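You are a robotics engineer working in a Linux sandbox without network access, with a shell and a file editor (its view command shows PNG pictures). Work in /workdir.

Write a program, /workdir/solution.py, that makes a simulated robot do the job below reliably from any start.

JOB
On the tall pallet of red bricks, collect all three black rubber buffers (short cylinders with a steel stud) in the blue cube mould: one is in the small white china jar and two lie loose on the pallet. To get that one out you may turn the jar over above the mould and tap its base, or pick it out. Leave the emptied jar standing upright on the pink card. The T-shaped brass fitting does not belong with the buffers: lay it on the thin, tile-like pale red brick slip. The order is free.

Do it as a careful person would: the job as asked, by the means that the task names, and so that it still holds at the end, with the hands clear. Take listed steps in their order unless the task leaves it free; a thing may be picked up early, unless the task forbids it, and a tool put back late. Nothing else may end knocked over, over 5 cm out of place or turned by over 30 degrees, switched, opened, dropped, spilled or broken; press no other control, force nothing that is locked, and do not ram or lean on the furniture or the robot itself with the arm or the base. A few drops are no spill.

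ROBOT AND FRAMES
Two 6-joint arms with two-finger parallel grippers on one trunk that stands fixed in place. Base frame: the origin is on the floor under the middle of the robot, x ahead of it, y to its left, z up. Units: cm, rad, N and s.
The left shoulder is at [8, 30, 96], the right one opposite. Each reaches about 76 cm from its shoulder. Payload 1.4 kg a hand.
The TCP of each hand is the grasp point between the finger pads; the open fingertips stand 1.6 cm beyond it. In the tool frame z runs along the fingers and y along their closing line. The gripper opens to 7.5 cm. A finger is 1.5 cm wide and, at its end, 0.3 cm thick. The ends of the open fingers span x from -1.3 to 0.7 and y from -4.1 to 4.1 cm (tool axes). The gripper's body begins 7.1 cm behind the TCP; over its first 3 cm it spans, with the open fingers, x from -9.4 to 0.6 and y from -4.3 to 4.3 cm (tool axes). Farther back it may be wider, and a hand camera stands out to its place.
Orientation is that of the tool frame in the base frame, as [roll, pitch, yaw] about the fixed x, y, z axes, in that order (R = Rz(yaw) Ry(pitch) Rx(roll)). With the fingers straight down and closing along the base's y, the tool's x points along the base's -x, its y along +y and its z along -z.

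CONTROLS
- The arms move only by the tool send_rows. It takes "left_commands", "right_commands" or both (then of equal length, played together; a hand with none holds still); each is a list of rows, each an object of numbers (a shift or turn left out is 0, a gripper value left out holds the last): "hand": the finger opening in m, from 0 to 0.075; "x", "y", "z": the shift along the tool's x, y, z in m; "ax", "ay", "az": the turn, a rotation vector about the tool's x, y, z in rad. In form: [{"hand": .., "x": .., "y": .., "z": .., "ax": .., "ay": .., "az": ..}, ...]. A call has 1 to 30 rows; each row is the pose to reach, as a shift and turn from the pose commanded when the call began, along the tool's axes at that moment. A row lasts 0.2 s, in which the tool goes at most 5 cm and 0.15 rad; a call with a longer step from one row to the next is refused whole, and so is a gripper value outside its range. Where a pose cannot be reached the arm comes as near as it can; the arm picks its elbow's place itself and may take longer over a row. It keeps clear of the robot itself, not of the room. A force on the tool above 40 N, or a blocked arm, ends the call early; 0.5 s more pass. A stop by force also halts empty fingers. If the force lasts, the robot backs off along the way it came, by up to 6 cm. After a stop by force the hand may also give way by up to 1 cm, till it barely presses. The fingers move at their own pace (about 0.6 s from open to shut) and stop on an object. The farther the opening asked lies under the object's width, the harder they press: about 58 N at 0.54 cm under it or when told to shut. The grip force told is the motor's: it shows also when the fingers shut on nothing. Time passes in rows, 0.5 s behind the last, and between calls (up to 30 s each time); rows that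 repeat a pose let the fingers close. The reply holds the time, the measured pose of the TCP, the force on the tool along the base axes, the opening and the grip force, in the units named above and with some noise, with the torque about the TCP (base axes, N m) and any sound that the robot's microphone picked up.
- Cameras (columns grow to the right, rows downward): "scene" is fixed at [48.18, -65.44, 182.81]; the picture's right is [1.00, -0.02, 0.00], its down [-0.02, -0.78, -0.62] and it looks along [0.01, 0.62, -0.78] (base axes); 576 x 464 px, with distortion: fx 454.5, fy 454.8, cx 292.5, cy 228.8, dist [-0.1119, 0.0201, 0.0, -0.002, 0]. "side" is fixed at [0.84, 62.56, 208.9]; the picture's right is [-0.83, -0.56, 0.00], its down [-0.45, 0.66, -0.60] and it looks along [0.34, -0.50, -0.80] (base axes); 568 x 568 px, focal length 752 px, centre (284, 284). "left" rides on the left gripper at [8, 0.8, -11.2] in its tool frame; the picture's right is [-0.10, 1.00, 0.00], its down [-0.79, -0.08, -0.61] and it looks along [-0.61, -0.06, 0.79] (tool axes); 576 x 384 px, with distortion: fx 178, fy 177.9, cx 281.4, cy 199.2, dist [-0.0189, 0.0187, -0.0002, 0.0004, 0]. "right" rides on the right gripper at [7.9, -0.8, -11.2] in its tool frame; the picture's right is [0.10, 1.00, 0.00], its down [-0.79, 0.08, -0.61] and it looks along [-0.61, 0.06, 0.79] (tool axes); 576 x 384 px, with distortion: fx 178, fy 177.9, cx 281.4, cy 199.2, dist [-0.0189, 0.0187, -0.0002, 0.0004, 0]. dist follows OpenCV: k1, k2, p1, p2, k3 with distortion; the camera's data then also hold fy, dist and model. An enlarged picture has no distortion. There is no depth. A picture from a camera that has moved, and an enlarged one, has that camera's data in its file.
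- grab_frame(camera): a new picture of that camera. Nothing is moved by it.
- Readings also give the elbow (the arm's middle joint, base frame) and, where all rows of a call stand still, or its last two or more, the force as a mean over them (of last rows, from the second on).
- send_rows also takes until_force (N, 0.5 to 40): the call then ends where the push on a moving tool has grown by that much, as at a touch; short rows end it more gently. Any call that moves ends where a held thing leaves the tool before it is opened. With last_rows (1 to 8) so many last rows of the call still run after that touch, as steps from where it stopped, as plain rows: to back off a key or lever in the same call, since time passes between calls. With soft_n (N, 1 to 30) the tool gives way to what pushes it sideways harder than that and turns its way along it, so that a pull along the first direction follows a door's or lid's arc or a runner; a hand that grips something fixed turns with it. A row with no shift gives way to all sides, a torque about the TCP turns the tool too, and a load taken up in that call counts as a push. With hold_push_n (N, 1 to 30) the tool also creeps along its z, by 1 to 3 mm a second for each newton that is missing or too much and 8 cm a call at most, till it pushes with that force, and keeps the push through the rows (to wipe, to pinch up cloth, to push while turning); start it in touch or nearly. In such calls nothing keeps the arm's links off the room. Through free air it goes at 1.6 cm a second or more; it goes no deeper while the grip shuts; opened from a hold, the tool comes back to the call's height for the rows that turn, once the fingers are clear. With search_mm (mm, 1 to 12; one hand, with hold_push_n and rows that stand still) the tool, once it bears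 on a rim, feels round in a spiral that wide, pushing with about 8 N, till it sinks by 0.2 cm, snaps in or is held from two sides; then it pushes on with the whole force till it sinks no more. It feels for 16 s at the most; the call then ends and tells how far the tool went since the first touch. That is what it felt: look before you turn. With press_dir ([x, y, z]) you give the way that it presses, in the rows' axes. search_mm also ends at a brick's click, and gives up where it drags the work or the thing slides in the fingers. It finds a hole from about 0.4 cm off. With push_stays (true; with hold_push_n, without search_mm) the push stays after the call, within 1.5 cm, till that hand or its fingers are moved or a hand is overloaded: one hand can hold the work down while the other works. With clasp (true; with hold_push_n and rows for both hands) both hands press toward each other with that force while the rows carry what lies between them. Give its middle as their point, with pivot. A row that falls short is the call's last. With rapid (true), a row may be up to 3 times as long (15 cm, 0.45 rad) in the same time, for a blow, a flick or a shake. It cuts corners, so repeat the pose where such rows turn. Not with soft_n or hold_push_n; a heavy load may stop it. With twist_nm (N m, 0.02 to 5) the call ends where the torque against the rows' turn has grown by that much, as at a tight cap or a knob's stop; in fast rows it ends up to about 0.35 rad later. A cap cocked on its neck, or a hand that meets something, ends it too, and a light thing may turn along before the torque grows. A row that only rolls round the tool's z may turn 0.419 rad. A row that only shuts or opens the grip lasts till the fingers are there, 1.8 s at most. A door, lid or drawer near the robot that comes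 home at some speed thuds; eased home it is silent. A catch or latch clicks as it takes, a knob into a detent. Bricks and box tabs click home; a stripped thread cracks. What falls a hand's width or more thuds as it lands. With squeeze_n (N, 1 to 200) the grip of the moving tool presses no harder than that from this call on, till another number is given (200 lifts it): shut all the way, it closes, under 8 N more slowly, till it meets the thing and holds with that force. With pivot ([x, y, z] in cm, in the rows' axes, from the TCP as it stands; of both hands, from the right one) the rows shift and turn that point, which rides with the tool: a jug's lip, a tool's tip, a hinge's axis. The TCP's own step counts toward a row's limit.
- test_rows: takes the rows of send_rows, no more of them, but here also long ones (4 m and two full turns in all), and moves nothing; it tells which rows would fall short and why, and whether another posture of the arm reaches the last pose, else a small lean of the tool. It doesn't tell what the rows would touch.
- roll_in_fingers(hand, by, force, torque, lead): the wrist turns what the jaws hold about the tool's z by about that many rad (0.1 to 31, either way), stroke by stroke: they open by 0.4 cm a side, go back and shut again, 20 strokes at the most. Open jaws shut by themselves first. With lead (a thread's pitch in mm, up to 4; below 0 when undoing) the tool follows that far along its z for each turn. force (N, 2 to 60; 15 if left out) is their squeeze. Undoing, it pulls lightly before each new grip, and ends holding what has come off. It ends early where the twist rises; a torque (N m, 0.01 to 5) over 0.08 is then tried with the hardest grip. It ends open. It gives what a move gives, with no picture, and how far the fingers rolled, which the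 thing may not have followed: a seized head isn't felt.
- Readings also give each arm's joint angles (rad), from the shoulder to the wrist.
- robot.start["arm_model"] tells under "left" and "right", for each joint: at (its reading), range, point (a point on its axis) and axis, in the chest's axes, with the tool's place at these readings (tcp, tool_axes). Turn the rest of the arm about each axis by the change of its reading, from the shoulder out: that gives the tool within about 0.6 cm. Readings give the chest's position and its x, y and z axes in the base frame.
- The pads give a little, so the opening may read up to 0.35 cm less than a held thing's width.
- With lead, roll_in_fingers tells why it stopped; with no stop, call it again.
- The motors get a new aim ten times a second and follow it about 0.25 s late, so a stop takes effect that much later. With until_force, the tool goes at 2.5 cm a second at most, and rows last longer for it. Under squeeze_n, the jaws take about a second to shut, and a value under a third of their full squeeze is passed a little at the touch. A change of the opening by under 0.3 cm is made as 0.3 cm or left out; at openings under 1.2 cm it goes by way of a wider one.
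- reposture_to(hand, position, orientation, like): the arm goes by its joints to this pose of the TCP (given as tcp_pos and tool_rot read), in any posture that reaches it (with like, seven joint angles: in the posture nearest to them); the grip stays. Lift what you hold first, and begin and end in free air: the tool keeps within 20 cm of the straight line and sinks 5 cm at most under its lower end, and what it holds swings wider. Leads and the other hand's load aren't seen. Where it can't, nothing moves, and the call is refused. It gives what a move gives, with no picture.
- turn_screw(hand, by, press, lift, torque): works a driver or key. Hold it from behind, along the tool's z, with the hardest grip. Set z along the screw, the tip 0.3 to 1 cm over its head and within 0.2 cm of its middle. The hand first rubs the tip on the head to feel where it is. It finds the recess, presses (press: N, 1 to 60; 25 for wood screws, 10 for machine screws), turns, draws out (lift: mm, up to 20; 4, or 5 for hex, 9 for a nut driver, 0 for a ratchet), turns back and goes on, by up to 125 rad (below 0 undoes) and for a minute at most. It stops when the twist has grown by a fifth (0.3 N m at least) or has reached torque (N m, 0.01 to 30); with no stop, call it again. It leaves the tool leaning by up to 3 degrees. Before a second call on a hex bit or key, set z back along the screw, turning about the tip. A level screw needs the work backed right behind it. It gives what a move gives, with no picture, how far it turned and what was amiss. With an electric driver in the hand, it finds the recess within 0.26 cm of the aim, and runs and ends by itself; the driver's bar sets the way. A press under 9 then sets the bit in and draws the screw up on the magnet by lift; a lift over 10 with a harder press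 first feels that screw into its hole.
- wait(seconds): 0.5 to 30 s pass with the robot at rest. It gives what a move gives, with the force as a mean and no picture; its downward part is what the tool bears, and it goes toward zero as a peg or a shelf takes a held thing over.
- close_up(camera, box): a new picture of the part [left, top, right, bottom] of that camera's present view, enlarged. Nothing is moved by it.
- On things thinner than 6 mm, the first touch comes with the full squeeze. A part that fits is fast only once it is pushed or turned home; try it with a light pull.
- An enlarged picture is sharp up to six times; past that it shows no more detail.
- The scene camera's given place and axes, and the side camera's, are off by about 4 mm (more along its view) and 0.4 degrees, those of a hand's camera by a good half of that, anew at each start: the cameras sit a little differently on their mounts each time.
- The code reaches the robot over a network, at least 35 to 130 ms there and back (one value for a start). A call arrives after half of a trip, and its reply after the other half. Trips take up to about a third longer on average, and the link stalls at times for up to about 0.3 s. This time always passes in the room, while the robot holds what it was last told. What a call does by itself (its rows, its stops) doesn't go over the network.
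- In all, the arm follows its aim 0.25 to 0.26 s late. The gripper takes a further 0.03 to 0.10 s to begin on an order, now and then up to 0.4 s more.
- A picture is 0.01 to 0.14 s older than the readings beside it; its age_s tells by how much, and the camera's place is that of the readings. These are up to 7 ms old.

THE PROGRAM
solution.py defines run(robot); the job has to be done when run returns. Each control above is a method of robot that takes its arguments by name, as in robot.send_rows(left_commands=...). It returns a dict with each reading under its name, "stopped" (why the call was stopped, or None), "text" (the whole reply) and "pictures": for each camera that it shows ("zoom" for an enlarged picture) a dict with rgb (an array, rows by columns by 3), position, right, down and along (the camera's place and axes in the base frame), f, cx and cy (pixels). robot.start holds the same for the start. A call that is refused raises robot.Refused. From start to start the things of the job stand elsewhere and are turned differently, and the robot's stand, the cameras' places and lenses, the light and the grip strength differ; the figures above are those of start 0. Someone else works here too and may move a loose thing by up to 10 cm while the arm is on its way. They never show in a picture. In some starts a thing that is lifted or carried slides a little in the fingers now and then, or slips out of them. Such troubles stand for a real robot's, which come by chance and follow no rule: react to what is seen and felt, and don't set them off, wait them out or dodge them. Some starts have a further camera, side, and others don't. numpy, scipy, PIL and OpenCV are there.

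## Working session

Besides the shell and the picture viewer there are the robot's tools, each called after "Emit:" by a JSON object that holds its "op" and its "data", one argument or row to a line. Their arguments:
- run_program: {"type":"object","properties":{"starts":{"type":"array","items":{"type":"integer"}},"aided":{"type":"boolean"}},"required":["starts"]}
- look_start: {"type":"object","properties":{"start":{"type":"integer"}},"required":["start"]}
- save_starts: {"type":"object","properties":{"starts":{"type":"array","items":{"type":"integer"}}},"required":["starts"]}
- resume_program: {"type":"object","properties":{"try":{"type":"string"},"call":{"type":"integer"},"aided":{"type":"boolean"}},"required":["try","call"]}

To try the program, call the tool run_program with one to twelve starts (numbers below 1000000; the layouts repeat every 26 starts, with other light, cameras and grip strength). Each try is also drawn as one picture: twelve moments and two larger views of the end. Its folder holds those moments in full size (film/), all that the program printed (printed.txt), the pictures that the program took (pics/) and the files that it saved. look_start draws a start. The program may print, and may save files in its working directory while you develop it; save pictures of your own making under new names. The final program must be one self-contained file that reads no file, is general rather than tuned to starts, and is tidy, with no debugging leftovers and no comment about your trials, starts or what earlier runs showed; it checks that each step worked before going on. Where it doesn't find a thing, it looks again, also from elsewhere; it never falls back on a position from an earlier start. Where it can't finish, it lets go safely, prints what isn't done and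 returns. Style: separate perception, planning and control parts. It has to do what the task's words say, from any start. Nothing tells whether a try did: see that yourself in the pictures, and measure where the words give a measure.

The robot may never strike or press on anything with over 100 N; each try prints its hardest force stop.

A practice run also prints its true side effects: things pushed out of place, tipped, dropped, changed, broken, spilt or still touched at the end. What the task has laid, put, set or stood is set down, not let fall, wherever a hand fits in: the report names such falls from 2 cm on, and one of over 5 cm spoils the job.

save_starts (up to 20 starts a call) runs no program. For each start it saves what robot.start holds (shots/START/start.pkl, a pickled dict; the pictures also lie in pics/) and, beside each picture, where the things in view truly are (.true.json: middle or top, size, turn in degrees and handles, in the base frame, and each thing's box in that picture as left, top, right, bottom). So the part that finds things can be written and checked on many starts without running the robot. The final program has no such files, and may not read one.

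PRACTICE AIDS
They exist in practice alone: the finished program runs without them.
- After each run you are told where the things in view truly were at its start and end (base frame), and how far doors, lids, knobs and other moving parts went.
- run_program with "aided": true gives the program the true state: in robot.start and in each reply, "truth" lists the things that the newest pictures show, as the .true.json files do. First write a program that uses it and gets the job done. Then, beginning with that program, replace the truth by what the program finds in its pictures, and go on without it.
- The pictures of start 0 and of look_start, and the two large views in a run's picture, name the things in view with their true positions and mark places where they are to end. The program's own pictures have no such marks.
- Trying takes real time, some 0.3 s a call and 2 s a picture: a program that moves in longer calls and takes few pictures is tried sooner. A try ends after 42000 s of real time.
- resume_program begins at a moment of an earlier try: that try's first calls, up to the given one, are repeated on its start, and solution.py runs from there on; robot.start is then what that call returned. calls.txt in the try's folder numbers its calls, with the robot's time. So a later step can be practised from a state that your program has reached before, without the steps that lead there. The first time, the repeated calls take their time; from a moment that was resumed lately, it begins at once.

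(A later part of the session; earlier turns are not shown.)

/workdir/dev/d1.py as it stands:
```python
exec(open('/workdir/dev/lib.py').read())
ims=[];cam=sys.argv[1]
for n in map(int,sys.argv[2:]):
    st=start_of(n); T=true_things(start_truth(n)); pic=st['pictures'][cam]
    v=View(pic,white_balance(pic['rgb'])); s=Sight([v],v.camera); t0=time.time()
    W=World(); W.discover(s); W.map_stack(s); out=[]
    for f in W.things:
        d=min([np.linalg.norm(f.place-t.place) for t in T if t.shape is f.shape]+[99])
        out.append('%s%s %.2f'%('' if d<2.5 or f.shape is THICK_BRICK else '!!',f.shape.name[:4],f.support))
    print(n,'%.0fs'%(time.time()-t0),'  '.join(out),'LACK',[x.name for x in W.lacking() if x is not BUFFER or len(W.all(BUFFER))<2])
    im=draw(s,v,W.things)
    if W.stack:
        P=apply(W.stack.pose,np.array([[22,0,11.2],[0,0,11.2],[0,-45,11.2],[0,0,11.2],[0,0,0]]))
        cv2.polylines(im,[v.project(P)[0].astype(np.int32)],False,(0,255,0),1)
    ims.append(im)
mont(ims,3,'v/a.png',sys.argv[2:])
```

Emit:
{"op": "run_program", "data": {
  "starts": [0],
  "aided": true
}}

```text
start 0: the program ran to its end; ended at 274 s after 199 calls; force stops 0; side effects: mess sugar bowl broken; picture: runs/006_start0/film.png
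truly, at the start (base frame, cm): rubber buffer middle [51.8, -15.0, 97.7], turned 89.0 degrees; empty cube mould middle [50.7, -2.2, 99.9], turned -88.0 degrees; rubber buffer middle [50.0, 21.1, 96.9], turned -165.0 degrees; rubber buffer middle [58.2, 23.4, 96.9], turned -40.0 degrees; sugar bowl middle [51.8, -15.0, 97.7], turned 89.0 degrees; index card middle [51.3, -29.7, 94.6], turned 78.0 degrees; brass tee middle [49.7, 12.6, 95.5], turned 179.0 degrees; brick slip middle [72.1, -7.0, 106.6], turned 150.0 degrees; facing brick middle [70.7, -31.0, 100.0], turned 178.0 degrees; facing brick middle [70.8, -24.5, 100.1], turned 178.0 degrees; facing brick middle [70.9, -37.7, 100.1], turned 178.0 degrees; facing brick middle [70.3, -44.2, 100.1], turned 178.0 degrees; facing brick middle [71.2, -17.9, 100.1], turned 179.0 degrees
truly, at the end (base frame, cm): rubber buffer middle [52.5, -0.1, 97.7], turned 78.0 degrees; empty cube mould middle [50.6, -2.3, 99.9], turned -88.0 degrees; rubber buffer middle [52.8, -4.4, 97.7], turned 98.0 degrees; rubber buffer middle [48.8, -4.5, 97.3], turned -168.0 degrees; sugar bowl middle [-22.5, 21215.2, -5997.6], turned 78.0 degrees; index card middle [51.3, -29.7, 94.6], turned 78.0 degrees; brass tee middle [66.4, -3.4, 108.5], turned 137.0 degrees; brick slip middle [72.1, -7.0, 106.6], turned 150.0 degrees; facing brick middle [71.1, -24.0, 108.5], turned -180.0 degrees; facing brick middle [70.7, -31.0, 100.0], turned 178.0 degrees; facing brick middle [70.9, -37.7, 100.1], turned 178.0 degrees; facing brick middle [70.3, -44.2, 100.1], turned 178.0 degrees; facing brick middle [70.8, -24.5, 100.1], turned 178.0 degrees; facing brick middle [70.4, -50.9, 100.1], turned 178.0 degrees
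```

```bash
cd /workdir && python dev/d1.py scene 26 28 29 31 18 20 22 37 8 >/dev/null
```

```text
(no output)
```

View /workdir/v/a.png

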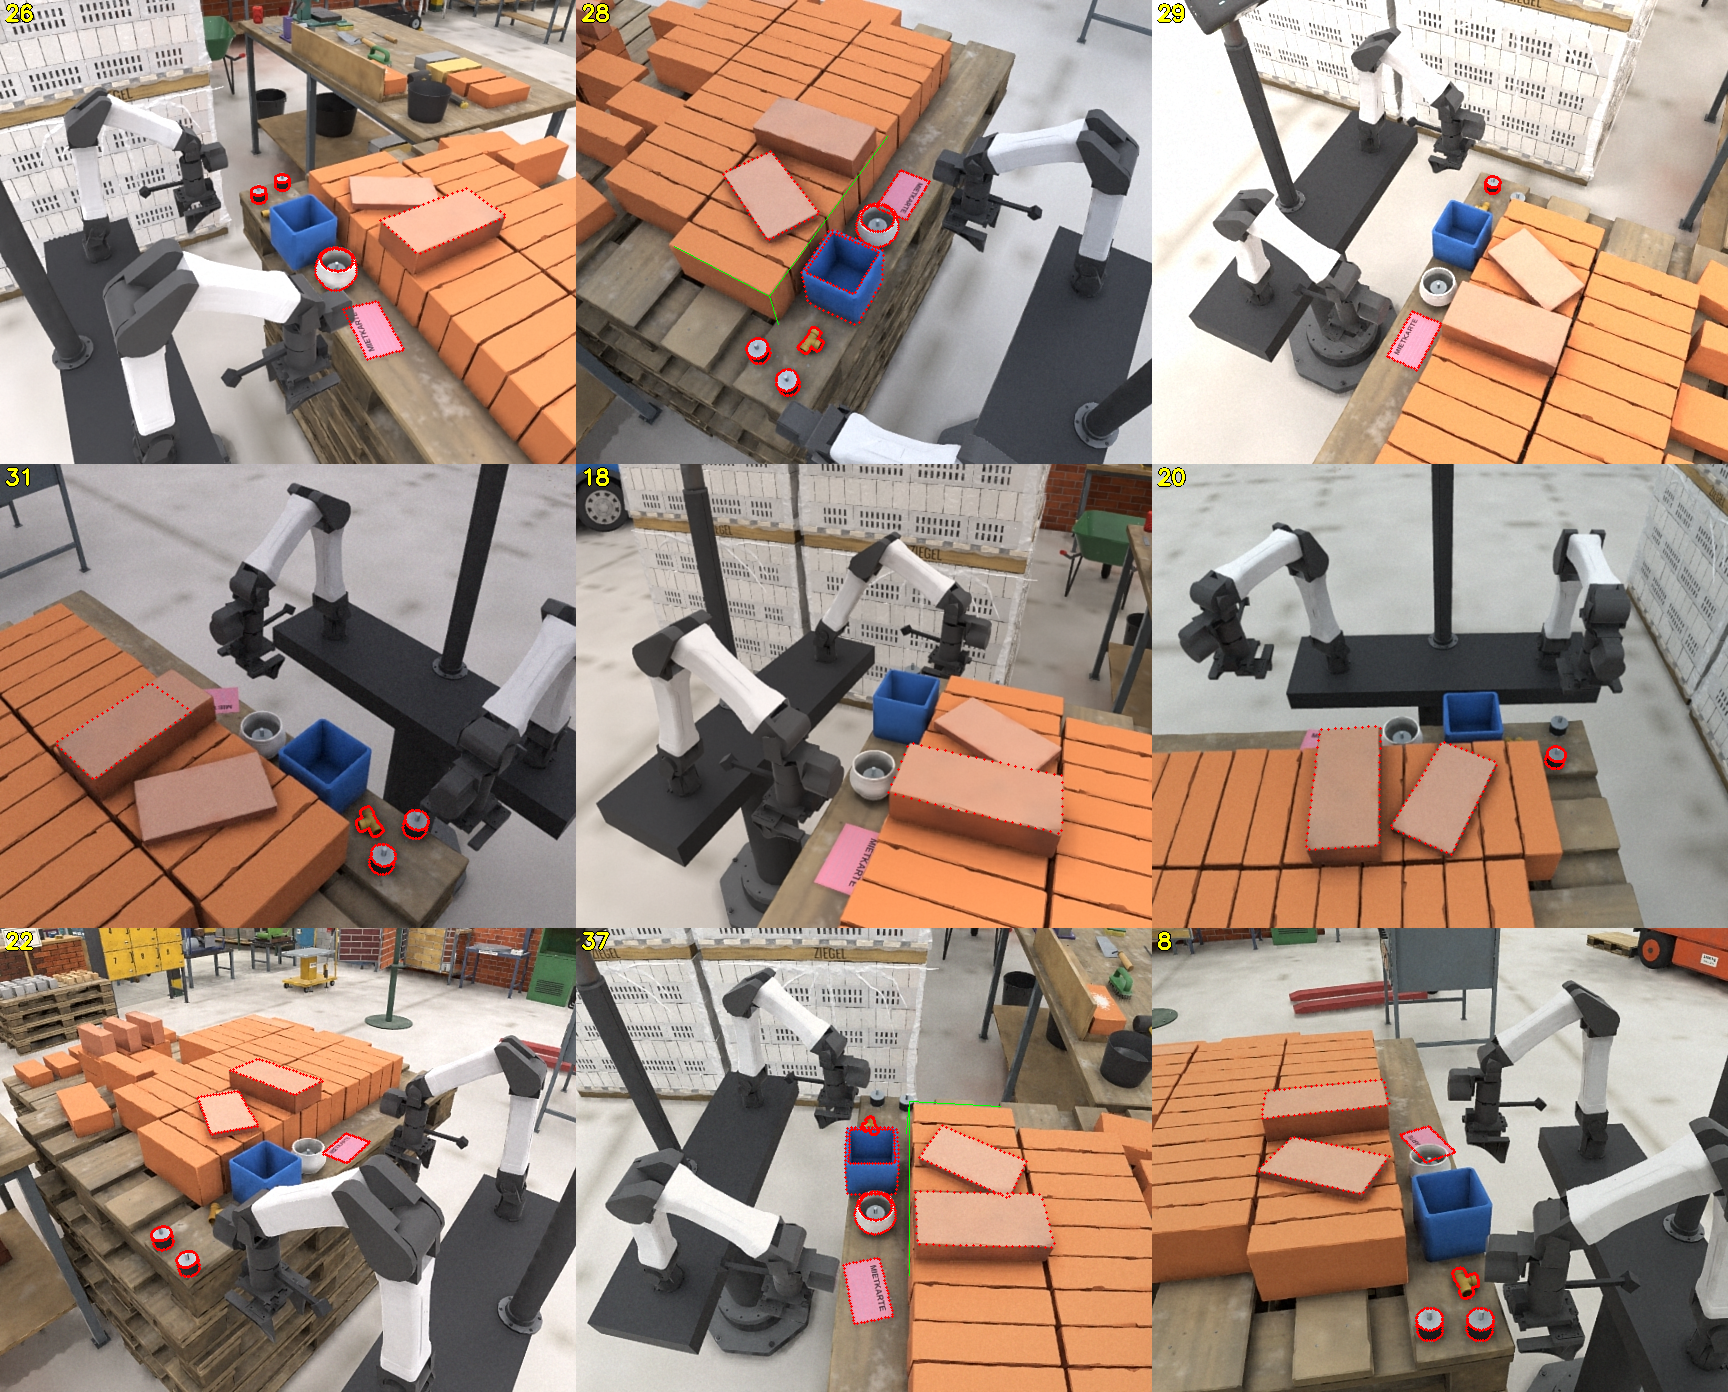

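```bash
cd /workdir/runs/006_start0 && ls | head -8; cut -c1-210 trace.txt | head -120
```

```text
calls.txt
film
film.png
log.pkl
pics
printed.txt
solution.py
t001_overview.jpg
   send 1 t=2.8 rows 11 l aim-read [-0.25 -0.14  0.18 -0.07 -0.29 -0.03] off [ 0.25  0.14 -0.18] F [1.0, 0.0, -2.0] w 7.49 0.0   
   send 2 t=5.7 rows 11 r aim-read [-0.25  0.    0.45 -0.15 -0.57  0.05] off [ 0.25  0.   -0.45] F [0.0, 0.8, -1.6] w 7.49 0.2   
#1 overview None None mou:1.0/0.76 jar:1.0/0.84 sli:1.0/0.95 thi:1.0/0.88 car:1.0/1.00 tee:0.7/0.84 buf:1.0/0.92 buf:1.0/0.82 
   send 4 t=8.6 rows 6 l aim-read [ 0.02 -0.27  0.01  0.08  0.26 -0.52] off [-0.02  0.27 -0.01] F [-4.1, 2.0, -5.9] w 7.49 0.0   
#2 look l tcp [ 39.9  17.9 116.3] err [0.1 0.8 0.3 0.5 0.9 1.5] mou:1.0/0.80 jar:0.5/0.55 sli:0.6/1.00 thi:0.4/0.83 car:0.8/0.98 tee:1.0/0.99 buf:1.0/0.94 buf:1.0/0.94 
#3 survey l tcp [ 39.9  17.9 116.3] err [0.1 0.8 0.3 0.5 0.9 1.5] mou:1.0/0.80 jar:0.5/0.55 sli:0.6/1.00 thi:0.4/0.83 car:0.8/0.98 tee:1.0/0.99 buf:1.0/0.94 buf:1.0/0.94 
   send 6 t=11.4 rows 8 l aim-read [-0.08  0.07  0.07 -0.21 -0.19  0.32] off [ 0.08 -0.07 -0.07] F [2.1, -2.3, 0.6] w 7.49 0.1   
   send 7 t=13.2 rows 6 r aim-read [-0.19  0.15 -0.1  -0.09  0.2   0.22] off [ 0.19 -0.15  0.1 ] F [-3.1, -2.7, -4.4] w 7.49 0.1   
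#4 look r tcp [ 40.  -18.4 116.7] err [-0.2 -0.   0.6  0.6 -0.2 -1.8] mou:1.0/0.69 jar:1.0/0.75 sli:0.9/0.87 thi:0.5/0.83 car:0.8/0.87 tee:0.7/0.90 buf:1.0/0.93 buf:1.0/0.87 buf:0.3/0.84 
#5 survey r tcp [ 40.  -18.4 116.7] err [-0.2 -0.   0.6  0.6 -0.2 -1.8] mou:1.0/0.69 jar:1.0/0.75 sli:0.9/0.87 thi:0.5/0.83 car:0.8/0.87 tee:0.7/0.90 buf:1.0/0.93 buf:1.0/0.87 buf:0.3/0.84 
   send 9 t=15.9 rows 7 r aim-read [-0.05 -0.07 -0.08  0.09 -0.13  0.14] off [0.05 0.07 0.08] F [2.2, 0.8, 5.3] w 7.49 0.0   
lacking []
choose buffer [ 52.46 -14.67  95.3 ] right cost 6.0 [14.12 29.46  0.27  1.45]
   send 10 t=23.5 rows 11 r aim-read [ 0.36  0.23 -0.05  0.32 -0.42  0.91] off [-0.36 -0.23  0.05] F [-5.6, -2.7, -4.0] w 2.62 0.1   
#6 look r tcp [ 48.6 -16.3 108.8] err [-0.4 -0.1  0.4  0.6 -0.3 -2.1] mou:0.9/0.72 jar:1.0/0.68 sli:0.4/0.54 thi:1.0/0.43 car:0.1/1.00 tee:0.2/0.85 buf:1.0/0.36 buf:1.0/0.01 *buf:0.3/0.83 [ 52.38 -14.75  95.3 ]
   send 13 t=26.4 rows 8 r aim-read [ 0.06  0.23 -0.25 -0.13  0.33  0.21] off [-0.06 -0.23  0.25] F [-1.1, 0.5, -0.5] w 2.62 0.0   
   send 14 t=27.2 rows 1 r aim-read [ 0.1   0.16 -0.16 -0.06  0.27  0.14] off [-0.04  0.04 -0.07] F [-4.3, -1.8, -2.4] w 2.62 0.1   
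#7 look r tcp [ 50.8 -15.2 103. ] err [-0.5  0.   0.4 -0.3 -1.1 -2.4] mou:0.7/0.65 jar:0.8/0.60 sli:0.3/0.47 thi:0.6/0.46 car:0.1/1.00 buf:0.9/0.04 buf:1.0/0.00 *buf:0.2/0.75 [ 52.33 -14.7   95.3 ]
   send 17 t=29.7 rows 5 r aim-read [ 0.11  0.02 -0.42 -0.16  0.62  0.05] off [-0.06  0.18  0.19] F [-3.3, -0.9, -0.2] w 2.62 0.0   
   send 18 t=30.5 rows 1 r aim-read [ 0.1  -0.   -0.57 -0.13  0.74  0.14] off [0.   0.04 0.17] F [-4.5, -1.4, -0.7] w 2.62 0.1   
   send 19 t=31.3 rows 1 r aim-read [ 0.09 -0.04 -0.73 -0.12  0.88  0.08] off [0.01 0.04 0.18] F [-5.1, -0.7, -0.3] w 2.62 0.1   
   send 20 t=32.1 rows 1 r aim-read [-0.01 -0.1  -0.82 -0.19  1.16  0.04] off [0.1  0.06 0.11] F [-1.1, 0.2, 2.1] w 2.62 0.4   
   send 21 t=32.9 rows 1 r aim-read [-0.09 -0.17 -0.93 -0.15  1.44  0.05] off [0.09 0.08 0.12] F [-5.0, -1.4, -0.3] w 2.62 0.1   
   send 22 t=33.7 rows 1 r aim-read [-0.18 -0.23 -1.05 -0.18  1.81  0.06] off [0.09 0.06 0.13] F [3.1, 1.4, 3.3] w 2.62 0.0   
#8 look r tcp [ 52.1 -14.6 100.1] err [-0.2  0.3  0.2 -0.1  0.2 -1.6] mou:0.6/0.36 jar:0.7/0.87 thi:0.2/0.00 buf:0.8/0.00 buf:1.0/0.00 *buf:0.1/0.67 [ 51.99 -14.87  95.3 ]
   send 25 t=35.5 rows 2 r aim-read [-0.69 -0.69 -0.83 -0.69  2.33 -0.63] off [ 0.6   0.52 -0.08] F [5.6, 1.9, 4.9] w 2.62 0.0   
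   send 26 t=36.4 rows 1 r aim-read [-1.11 -0.97 -0.79 -1.37  3.36 -0.99] off [ 0.48  0.33 -0.05] F [8.0, 2.3, 4.3] w 2.62 0.0   
   send 27 t=37.2 rows 1 r aim-read [-1.15 -0.97 -0.73 -1.65  3.46 -1.21] off [ 0.08  0.04 -0.06] F [1.9, 2.5, 1.3] w 2.62 0.2   
   send 28 t=38.0 rows 1 r aim-read [-1.13 -0.93 -0.67 -1.73  3.32 -0.93] off [-0.02 -0.04 -0.06] F [0.2, 0.3, 0.1] w 2.62 0.1   
   send 29 t=39.2 rows 2 r aim-read [-0.71 -0.6  -0.67 -0.98  2.37 -0.65] off [-0.44 -0.37 -0.06] F [-3.1, 0.4, -0.1] w 0.58 57.7   
gripped 0.58
   send 30 t=42.4 rows 13 r aim-read [ 0.32  0.03  1.46  1.01 -2.92  0.07] off [-1.46 -1.   -2.2 ] F [5.5, 1.9, 0.5] w 0.61 57.9   
lifted 0.61
   send 31 t=46.5 rows 9 r aim-read [ 0.07 -0.03  0.92  1.21 -1.57 -0.36] off [-0.07  0.03 -0.92] F [4.5, 2.2, 2.8] w 0.61 58.5   heard: crash
#9 look r tcp [ 45.1  -5.4 112.6] err [ 0.   0.4  0.3  1.1 -0.8 -0.8] *mou:0.7/0.71 jar:0.8/0.15 sli:0.6/0.76 thi:1.0/0.43 car:0.1/0.00 buf:0.9/0.83 [51.15 -1.79 94.5 ]
held [ 0.   -0.06  1.19  1.98  3.53  1.33] 0.61
release cost 3.9 [ 2.42  2.39 -9.51  6.54  0.81  1.89  0.14  1.19]
   send 34 t=50.1 rows 6 r aim-read [ 0.29 -0.12  0.08  0.27 -0.12  0.3 ] off [-0.29  0.12 -0.08] F [-0.6, -0.3, -2.4] w 0.61 58.5   
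   send 35 t=53.3 rows 13 r aim-read [ 0.3   0.03  0.02  0.21 -0.31 -0.24] off [-0.3  -0.03 -0.02] F [-9.4, -4.9, -6.3] w 0.61 57.7   
   send 36 t=54.1 rows 1 r aim-read [ 0.37 -0.07  0.    0.2  -0.37 -0.24] off [-0.09  0.1   0.02] F [-1.2, 0.4, 0.1] w 0.61 57.3   
#10 look r tcp [ 50.6  -0.5 105.8] err [-0.1  0.6  0.4  0.3 -0.3 -1.4] *mou:0.8/0.83 jar:0.4/0.05 sli:0.9/0.73 thi:0.2/0.60 tee:0.7/0.97 buf:1.0/0.81 buf:1.0/0.42 [51.06 -1.91 94.5 ]
   send 39 t=56.3 rows 4 r aim-read [ 0.24  0.05 -0.08  0.25 -0.08  0.  ] off [ 0.03 -0.02  0.1 ] F [-10.5, -6.7, -5.9] w 0.61 58.3   
   send 40 t=58.4 rows 2 r aim-read [ 0.3   0.03 -0.08  0.21 -0.22 -0.19] off [-0.03  0.    0.1 ] F [1.3, 0.2, -0.5] w 2.59 0.1   
   send 41 t=62.4 rows 17 r aim-read [-0.22 -0.22  0.9   0.79 -0.97 -0.09] off [ 0.5   0.25 -0.88] F [-2.0, -1.0, -4.0] w 2.59 0.1   
#11 look r tcp [ 49.9  -1.7 114.1] err [ 0.2  0.5  0.2  1.2  0.1 -0.9] mou:0.7/0.70 sli:1.0/0.98 thi:0.3/0.27 tee:0.7/0.82 buf:1.0/0.96 buf:1.0/0.92 *buf:0.4/0.91 [53.01  0.34 95.3 ]
choose jar [ 51.94 -14.9   94.5 ] right cost 0.2 [-8.21 36.1   0.    0.01]
   send 44 t=73.8 rows 7 r aim-read [-0.11  0.01 -0.1   0.01  0.57  0.05] off [ 0.11 -0.01  0.1 ] F [-3.1, -0.7, -2.8] w 3.01 0.0   
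#12 look r tcp [ 52.  -18.6 109.9] err [ 0.1  0.5  0.6 -0.2  0.4 -1.9] mou:0.8/0.73 *jar:1.0/0.04 sli:0.7/0.70 thi:0.6/0.85 car:0.4/1.00 buf:1.0/0.24 [ 51.94 -14.9   94.5 ]
   send 47 t=76.8 rows 9 r aim-read [ 0.01 -0.04  0.49  0.6  -0.73  0.22] off [-0.01  0.04 -0.49] F [5.9, 3.1, 4.3] w 3.01 0.1   
   send 48 t=77.8 rows 1 r aim-read [-0.06 -0.11  0.57  0.42 -0.72  0.06] off [ 0.07  0.08 -0.13] F [8.9, 2.2, 2.5] w 3.01 0.1   
   send 49 t=78.6 rows 1 r aim-read [-0.11 -0.1   0.57  0.19 -0.63 -0.01] off [ 0.06 -0.   -0.01] F [3.5, 1.1, 0.5] w 3.01 0.0   
#13 look r tcp [ 51.9 -18.7 103.1] err [-0.1  0.5  0.2  0.6 -0.2 -1.3] mou:0.7/0.65 *jar:0.9/0.09 sli:0.4/0.35 thi:0.2/0.11 car:0.6/0.71 buf:0.1/0.00 buf:1.0/0.00 [ 51.94 -14.9   94.5 ]
   send 52 t=80.8 rows 4 r aim-read [-0.06 -0.   -0.08 -0.04 -0.31 -0.28] off [ 0.01 -0.11  0.64] F [2.9, -0.5, 1.6] w 3.01 0.1   
   send 53 t=81.6 rows 1 r aim-read [-0.09  0.12 -0.26 -0.15  0.06 -0.18] off [ 0.03 -0.14  0.24] F [3.0, -0.4, 2.6] w 3.01 0.1   
   send 54 t=82.5 rows 1 r aim-read [-0.    0.09 -0.32 -0.24  0.2  -0.36] off [-0.08  0.02  0.09] F [-2.6, -1.7, -0.2] w 3.01 0.1   
   send 55 t=83.3 rows 1 r aim-read [ 0.07  0.12 -0.33 -0.16  0.23 -0.19] off [-0.08 -0.04  0.01] F [-5.7, -2.6, -2.9] w 3.01 0.1   
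#14 look r tcp [ 52.2 -18.7 100.5] err [ 0.1  0.3  0.2  0.6  0.8 -1.4] mou:0.6/0.51 *jar:0.8/0.01 sli:0.1/0.00 thi:0.1/0.00 car:0.6/1.00 buf:1.0/0.00 [ 51.94 -14.9   94.5 ]
   send 58 t=84.7 rows 1 r aim-read [-0.13  0.05  0.26  0.12 -0.62 -0.17] off [ 0.12  0.04 -0.58] F [9.6, 1.6, 3.2] w 3.01 0.0   
   send 59 t=85.5 rows 1 r aim-read [-0.14  0.06  0.38  0.2  -0.69  0.03] off [ 0.02 -0.01 -0.18] F [4.5, 1.3, 1.9] w 3.01 0.1   
   send 60 t=86.4 rows 1 r aim-read [-0.16  0.06  0.54  0.3  -0.83  0.22] off [ 0.02 -0.   -0.17] F [3.4, 1.2, 0.4] w 3.01 0.1   
   send 61 t=87.2 rows 1 r aim-read [-0.15  0.07  0.46  0.2  -0.65  0.08] off [-0.01 -0.    0.06] F [4.7, 1.0, 1.3] w 3.01 0.0   
   send 62 t=89.0 rows 2 r aim-read [-0.11  0.04  0.48  0.29 -0.63  0.04] off [-0.05  0.03  0.04] F [1.8, -0.7, -0.3] w 0.0 9.3   
gripped 0.0
   send 63 t=92.0 rows 12 r aim-read [ 0.11  0.07 -0.28 -0.03  0.47  0.08] off [-0.27 -0.    0.8 ] F [-2.4, -1.1, -2.7] w 0.0 9.5   
lifted 0.0
   send 64 t=95.5 rows 6 r aim-read [-0.08 -0.08  0.03  0.23 -0.53  0.3 ] off [ 0.08  0.08 -0.03] F [4.2, 0.0, 2.7] w 0.0 9.0   
#15 look r tcp [ 50.8 -32.9 106.4] err [ 0.   0.3 -0.   1.4 -1.  -0.9] mou:0.2/0.75 sli:0.8/0.38 thi:0.6/0.13 *car:0.9/0.98 [ 51.66 -29.4   94.5 ]
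held [-0.54  0.07  0.06 -2.07 12.23  3.36] 0.0
release cost 0.0 [0.   0.   0.25 0.   0.   0.   0.05 0.  ]
   send 67 t=99.5 rows 5 r aim-read [-0.13  0.08  0.3  -0.47 -0.66  0.09] off [ 0.13 -0.08 -0.3 ] F [5.6, 0.3, 2.5] w 0.0 9.3   
   send 68 t=100.9 rows 4 r aim-read [-0.01  0.06  0.22 -0.38 -0.71  0.06] off [ 0.01 -0.06 -0.22] F [4.5, -0.1, 3.2] w 0.0 9.3   
   send 69 t=101.7 rows 1 r aim-read [-0.    0.12  0.38 -0.49 -0.97  0.13] off [-0.   -0.06 -0.18] F [4.3, -0.7, 1.7] w 0.0 9.9   
#16 look r tcp [ 49.4 -32.8 103.3] err [ 0.1  0.2  0.1  1.2  0.3 -1. ] mou:0.2/0.54 sli:0.8/0.64 thi:0.2/0.44 *car:0.9/0.98 [ 51.59 -29.38  94.5 ]
   send 72 t=103.7 rows 5 r aim-read [ 0.07  0.07  0.03 -0.   -0.54  0.13] off [-0.07 -0.02  0.17] F [2.1, -0.3, 1.4] w 0.0 8.9   
   send 73 t=104.5 rows 1 r aim-read [ 0.1   0.06  0.05  0.24 -0.22  0.03] off [-0.04  0.   -0.01] F [2.7, 0.3, 1.9] w 0.0 9.3   
   send 74 t=105.8 rows 2 r aim-read [ 0.11  0.03  0.05  0.24 -0.22  0.15] off [-0.05  0.03 -0.01] F [0.7, -0.1, 0.2] w 3.01 0.0   
   send 75 t=108.0 rows 8 r aim-read [-0.08  0.12  0.52  0.14 -0.64  0.09] off [ 0.14 -0.05 -0.48] F [2.2, -1.0, -0.1] w 3.01 0.0   
#17 look r tcp [ 49.2 -32.8 105.9] err [ 0.1  0.3  0.1  1.2  0.2 -1. ] mou:0.3/0.55 sli:0.8/0.36 thi:0.3/0.06 car:0.7/1.00 *jar:1.0/0.16 [ 51.56 -29.38  94.7 ]
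choose buffer [50.11 21.63 94.5 ] left cost 4.7 [45.29 40.64  0.08  2.49]
   send 78 t=115.7 rows 8 r aim-read [-0.35  0.01  0.28  0.33 -0.36 -0.47] off [ 0.35 -0.01 -0.28] F [0.2, 0.3, -2.7] w 3.01 0.1   
   send 79 t=118.1 rows 9 l aim-read [ 0.2  -0.14 -0.27  0.02  0.19  0.09] off [-0.2   0.14  0.27] F [-2.7, 2.6, -2.2] w 2.62 0.0   
#18 look l tcp [ 47.8  22.  107.8] err [ 0.   1.  -0.1 -0.3  0.   1.9] sli:0.1/0.62 tee:0.1/1.00 *buf:1.0/0.95 buf:0.9/0.69 [50.18 21.57 94.5 ]
   send 82 t=121.3 rows 10 l aim-read [ 0.16 -0.08 -0.13  0.12  0.47  0.28] off [-0.16  0.08  0.13] F [-5.5, 2.5, -3.3] w 2.62 0.2   
   send 83 t=122.1 rows 1 l aim-read [ 0.14 -0.06 -0.03  0.29  0.57  0.24] off [ 0.  -0.  -0.1] F [-3.9, 1.9, -2.0] w 2.62 0.0   
#19 look l tcp [ 49.2  21.2 102.2] err [ 0.   0.8  0.  -0.4  0.2  1.5] sli:0.1/0.67 tee:1.0/0.88 *buf:1.0/0.96 buf:0.8/0.60 [50.21 21.62 94.5 ]
   send 86 t=124.3 rows 5 l aim-read [ 0.15  0.04 -0.26  0.12  0.53  0.18] off [-0.01 -0.1   0.14] F [-3.8, 1.7, -1.8] w 2.62 0.2   
   send 87 t=125.1 rows 1 l aim-read [ 0.15  0.08 -0.38  0.1   0.74  0.1 ] off [-0.   -0.05  0.14] F [-0.9, -0.8, 0.8] w 2.62 0.1   
   send 88 t=125.9 rows 1 l aim-read [ 0.17 -0.04 -0.3  -0.06  0.38 -0.18] off [-0.02  0.12 -0.06] F [-2.6, -0.1, 0.0] w 2.62 0.1   
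   send 89 t=126.7 rows 1 l aim-read [ 0.02 -0.05 -0.29 -0.11  0.4  -0.1 ] off [ 0.15  0.02 -0.01] F [-0.2, -0.7, 0.9] w 2.62 0.0   
   send 90 t=127.5 rows 1 l aim-read [-0.03 -0.06 -0.17 -0.25  0.2  -0.08] off [ 0.07  0.02 -0.12] F [2.4, -1.7, 1.2] w 2.62 0.1   
   send 91 t=128.3 rows 1 l aim-read [-0.1  -0.1  -0.06 -0.32  0.06 -0.11] off [ 0.07  0.04 -0.12] F [2.4, -1.1, 0.5] w 2.62 0.1   
#20 look l tcp [49.9 21.3 99.1] err [ 0.   0.8 -0.  -0.4  0.   1.3] tee:1.0/0.89 *buf:0.9/0.88 buf:0.3/0.63 [50.21 21.63 94.5 ]
   send 94 t=129.6 rows 1 l aim-read [-0.14 -0.08 -0.04 -0.26  0.17  0.08] off [ 0.11  0.01 -0.15] F [2.9, -1.9, 1.3] w 2.62 0.1   
   send 95 t=130.4 rows 1 l aim-read [-0.23 -0.09  0.08 -0.28  0.13  0.23] off [ 0.11  0.01 -0.14] F [4.4, -1.5, 3.0] w 2.62 0.1   
   send 96 t=131.2 rows 1 l aim-read [-0.31 -0.05  0.22 -0.12  0.2  -0.01] off [ 0.09 -0.04 -0.15] F [3.2, -0.7, 0.3] w 2.62 0.1   
   send 97 t=132.1 rows 1 l aim-read [-0.38  0.06  0.35  0.02  0.26 -0.09] off [ 0.08 -0.12 -0.15] F [2.1, -0.5, 0.0] w 2.62 0.1   
   send 98 t=133.0 rows 1 l aim-read [-0.25  0.18  0.52  0.07 -0.08 -0.05] off [-0.13 -0.13 -0.19] F [-2.4, 1.2, -3.0] w 2.62 0.4   
   send 99 t=133.8 rows 1 l aim-read [-0.15  0.12  0.62  0.05 -0.43 -0.2 ] off [-0.11  0.04 -0.12] F [1.5, 0.1, -0.8] w 2.62 0.1   
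   send 100 t=135.0 rows 2 l aim-read [-0.14  0.08  0.61 -0.09 -0.39 -0.17] off [-0.12  0.08 -0.11] F [1.3, -0.2, -0.1] w 0.61 57.7   
gripped 0.61
   send 101 t=138.2 rows 13 l aim-read [ 0.02 -0.01  0.67 -0.21 -1.71  0.04] off [-0.28  0.17 -0.17] F [2.1, -0.8, 0.2] w 0.61 58.1   
lifted 0.61
   send 102 t=144.2 rows 21 l aim-read [ 0.11 -0.52  0.7  -0.54 -1.41 -0.7 ] off [-0.11  0.52 -0.7 ] F [-5.5, 3.1, -6.2] w 0.61 58.3   
#21 look l tcp [ 44.1   2.4 114.4] err [ 0.1  0.5 -0.  -0.1  1.1  1.5] *mou:0.7/0.52 sli:1.0/0.89 thi:0.8/0.54 car:0.7/0.30 jar:1.0/0.12 [50.84 -1.95 94.5 ]
held [-0.14 -0.31  0.12  0.72  0.87 -0.39] 0.61
release cost 4.2 [  2.04  -2.53 -26.22   1.34   5.5    2.02   0.77   0.19]
   send 105 t=148.0 rows 5 l aim-read [ 0.02 -0.22  0.13 -0.31  0.01 -0.03] off [-0.02  0.22 -0.13] F [-6.1, 4.2, -7.7] w 0.61 57.9   
   send 106 t=152.0 rows 17 l aim-read [ 0.25 -0.52  0.23 -0.5  -0.62 -0.08] off [-0.25  0.52 -0.23] F [-9.5, 6.5, -6.8] w 0.61 58.4   
   send 107 t=152.8 rows 1 l aim-read [ 0.2  -0.51  0.21 -0.51 -0.7  -0.07] off [ 0.02  0.04 -0.  ] F [-4.9, 3.4, -3.5] w 0.61 58.1   
#22 look l tcp [ 50.9  -2.  105. ] err [ 0.2  0.6 -0.2  1.5  0.9  2.1] *mou:0.8/0.85 sli:0.9/0.75 thi:0.4/0.67 car:0.7/0.00 jar:1.0/0.16 [50.89 -1.94 94.5 ]
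   send 110 t=155.0 rows 5 l aim-read [ 0.16 -0.46  0.1  -0.59 -0.36 -0.06] off [ 0.07 -0.01  0.11] F [-4.6, 3.4, -2.3] w 0.61 58.1   
   send 111 t=157.1 rows 2 l aim-read [ 0.29 -0.51  0.12 -0.96 -0.54 -0.19] off [-0.06  0.04  0.09] F [-5.7, 3.1, -2.9] w 2.62 0.1   
   send 112 t=162.1 rows 22 l aim-read [-0.2   0.13  0.49 -0.28 -0.1  -0.3 ] off [ 0.42 -0.6  -0.28] F [2.6, -2.5, 1.9] w 2.62 0.0   
#23 look l tcp [ 45.    1.3 115. ] err [ 0.5  0.2 -0.1  0.7  1.4  1.6] mou:0.8/0.70 sli:1.0/0.88 thi:0.8/0.51 car:0.7/0.59 jar:1.0/0.18 *buf:0.5/0.83 [53.09 -4.22 95.3 ]
choose buffer [58.07 23.91 94.5 ] left cost 7.0 [44.73 40.61  0.35  1.4 ]
   send 115 t=169.8 rows 20 l aim-read [-0.02  0.3   0.45 -0.28 -0.9   0.83] off [ 0.02 -0.3  -0.45] F [4.1, -1.9, 2.8] w 2.62 0.1   
#24 look l tcp [ 53.7  24.2 107.7] err [ 0.1  0.6 -0.1  0.1  1.2  2.4] *buf:1.0/0.96 [58.09 23.88 94.5 ]
   send 118 t=172.7 rows 9 l aim-read [ 0.13  0.14 -0.26 -0.04  0.77  0.03] off [-0.13 -0.14  0.26] F [-6.0, 2.0, -2.7] w 2.62 0.1   
   send 119 t=173.5 rows 1 l aim-read [-0.01  0.15 -0.28 -0.03  0.68 -0.04] off [ 0.12 -0.03  0.05] F [-7.5, 3.1, -4.2] w 2.62 0.0   
   send 120 t=174.3 rows 1 l aim-read [-0.12  0.14 -0.34 -0.06  0.79 -0.11] off [0.12 0.   0.07] F [-4.0, 0.8, -1.7] w 2.62 0.1   
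```

View /workdir/runs/006_start0/film.png

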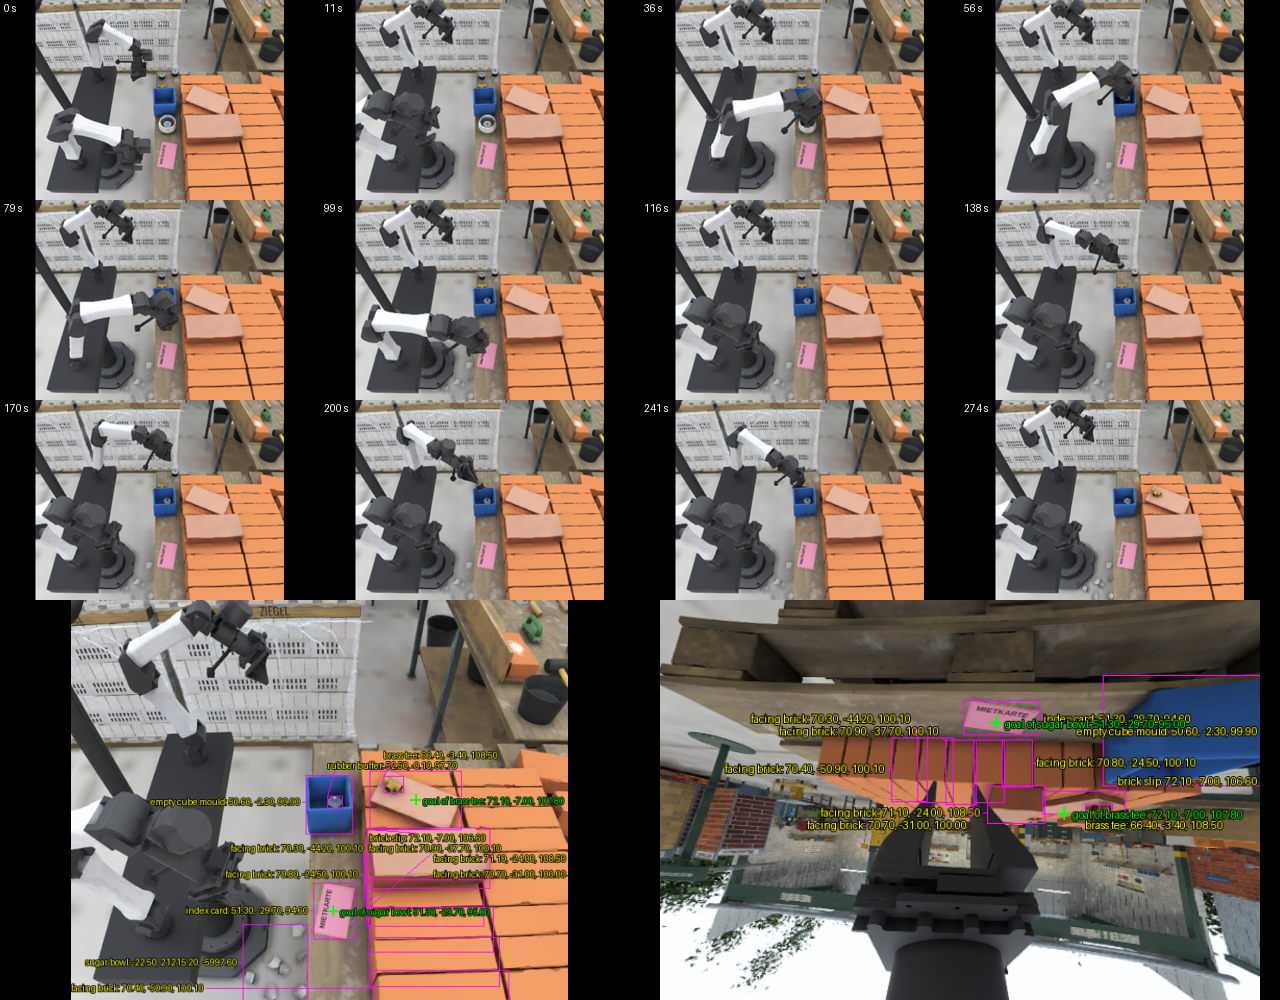

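```bash
cd /workdir/runs/006_start0 && python - <<'E'
import pickle
L=pickle.load(open('log.pkl','rb'))
for i,(n,k,r) in enumerate(L[:36]):
    if i<10: continue
    print(i,n,r.get('right_tcp_pos'),r.get('right_mean force'),[(t['name'][:3],t['centre'],t['tilt'],t['yaw']) for t in r.get('truth',[]) if t['name'] in('sugar bowl','rubber buffer') and t['centre'][1]<5])
E
python - <<'E'
import cv2,numpy as np,glob
ims=[cv2.imread(glob.glob('/workdir/runs/006_start0/t%03d*'%i)[0]) for i in (6,7,8,9)]
w=max(i.shape[1] for i in ims)
cv2.imwrite('/workdir/v/a.png',np.vstack([np.pad(i,((0,0),(0,w-i.shape[1]),(0,0))) for i in ims]))
E
```

```text
10 send_rows [48.96, -16.06, 108.38] None [('rub', [51.8, -15.0, 97.7], 0, 89.0), ('sug', [51.8, -15.0, 97.7], 0, 89.0)]
11 grab_frame None None [('rub', [51.8, -15.0, 97.7], 0, 89.0), ('sug', [51.8, -15.0, 97.7], 0, 89.0)]
12 close_up None None [('rub', [51.8, -15.0, 97.7], 0, 89.0), ('sug', [51.8, -15.0, 97.7], 0, 89.0)]
13 send_rows [51.26, -15.34, 102.94] None [('rub', [51.8, -15.0, 97.7], 0, 89.0), ('sug', [51.8, -15.0, 97.7], 0, 89.0)]
14 send_rows [51.28, -15.07, 102.62] None [('rub', [51.8, -15.0, 97.7], 0, 89.0), ('sug', [51.8, -15.0, 97.7], 0, 89.0)]
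15 grab_frame None None [('rub', [51.8, -15.0, 97.7], 0, 89.0), ('sug', [51.8, -15.0, 97.7], 0, 89.0)]
16 close_up None None [('rub', [51.8, -15.0, 97.7], 0, 89.0), ('sug', [51.8, -15.0, 97.7], 0, 89.0)]
17 send_rows [52.27, -14.69, 99.95] None [('rub', [51.8, -15.0, 97.7], 0, 89.0), ('sug', [51.8, -15.0, 97.7], 0, 89.0)]
18 send_rows [52.33, -14.83, 99.93] None [('rub', [51.8, -15.0, 97.7], 0, 89.0), ('sug', [51.8, -15.0, 97.7], 0, 89.0)]
19 send_rows [52.34, -14.83, 99.94] None [('rub', [51.9, -15.0, 97.7], 0, 89.0), ('sug', [51.8, -15.0, 97.7], 0, 89.0)]
20 send_rows [52.43, -14.81, 99.87] None [('rub', [51.9, -15.0, 97.7], 0, 89.0), ('sug', [51.8, -15.0, 97.7], 0, 89.0)]
21 send_rows [52.42, -14.79, 99.88] None [('rub', [51.9, -15.0, 97.7], 0, 89.0), ('sug', [51.8, -15.0, 97.7], 0, 89.0)]
22 send_rows [52.42, -14.81, 99.89] None [('rub', [51.9, -15.0, 97.7], 0, 89.0), ('sug', [51.8, -15.0, 97.7], 0, 89.0)]
23 grab_frame None None [('rub', [51.9, -15.0, 97.7], 0, 89.0), ('sug', [51.9, -15.0, 97.7], 0, 89.0)]
24 close_up None None [('rub', [51.9, -15.0, 97.7], 0, 89.0), ('sug', [51.9, -15.0, 97.7], 0, 89.0)]
25 send_rows [52.41, -14.88, 99.88] None [('rub', [51.9, -15.0, 97.7], 0, 89.0), ('sug', [51.8, -15.0, 97.7], 0, 89.0)]
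26 send_rows [52.29, -15.07, 99.91] None [('rub', [51.8, -15.0, 97.7], 0, 88.0), ('sug', [51.8, -15.0, 97.7], 0, 89.0)]
27 send_rows [51.89, -15.36, 99.9] None [('rub', [51.7, -15.1, 97.7], 0, 88.0), ('sug', [51.8, -15.0, 97.7], 0, 89.0)]
28 send_rows [51.79, -15.44, 99.9] None [('rub', [51.7, -15.1, 97.7], 0, 88.0), ('sug', [51.8, -15.0, 97.7], 0, 89.0)]
29 send_rows [51.37, -15.77, 99.9] [-3.39, -0.37, -0.33] [('rub', [51.4, -15.2, 97.7], 0, 87.0), ('sug', [51.8, -15.0, 97.7], 0, 88.0)]
30 send_rows [47.48, -17.34, 106.58] None [('rub', [47.8, -16.8, 104.4], 7, 86.0), ('sug', [46.0, -17.9, 100.5], 54, 99.0)]
31 send_rows [45.36, -5.73, 112.31] None [('rub', [46.7, -5.0, 110.9], 38, 62.0)]
32 grab_frame None None [('rub', [46.7, -5.0, 110.9], 38, 62.0)]
33 close_up None None [('rub', [46.7, -5.0, 110.9], 38, 62.0)]
34 send_rows [49.12, -2.07, 114.76] None [('rub', [49.9, -1.0, 112.9], 25, 80.0)]
35 send_rows [50.75, -1.15, 105.41] None [('rub', [51.2, -0.3, 103.3], 13, 78.0)]
```

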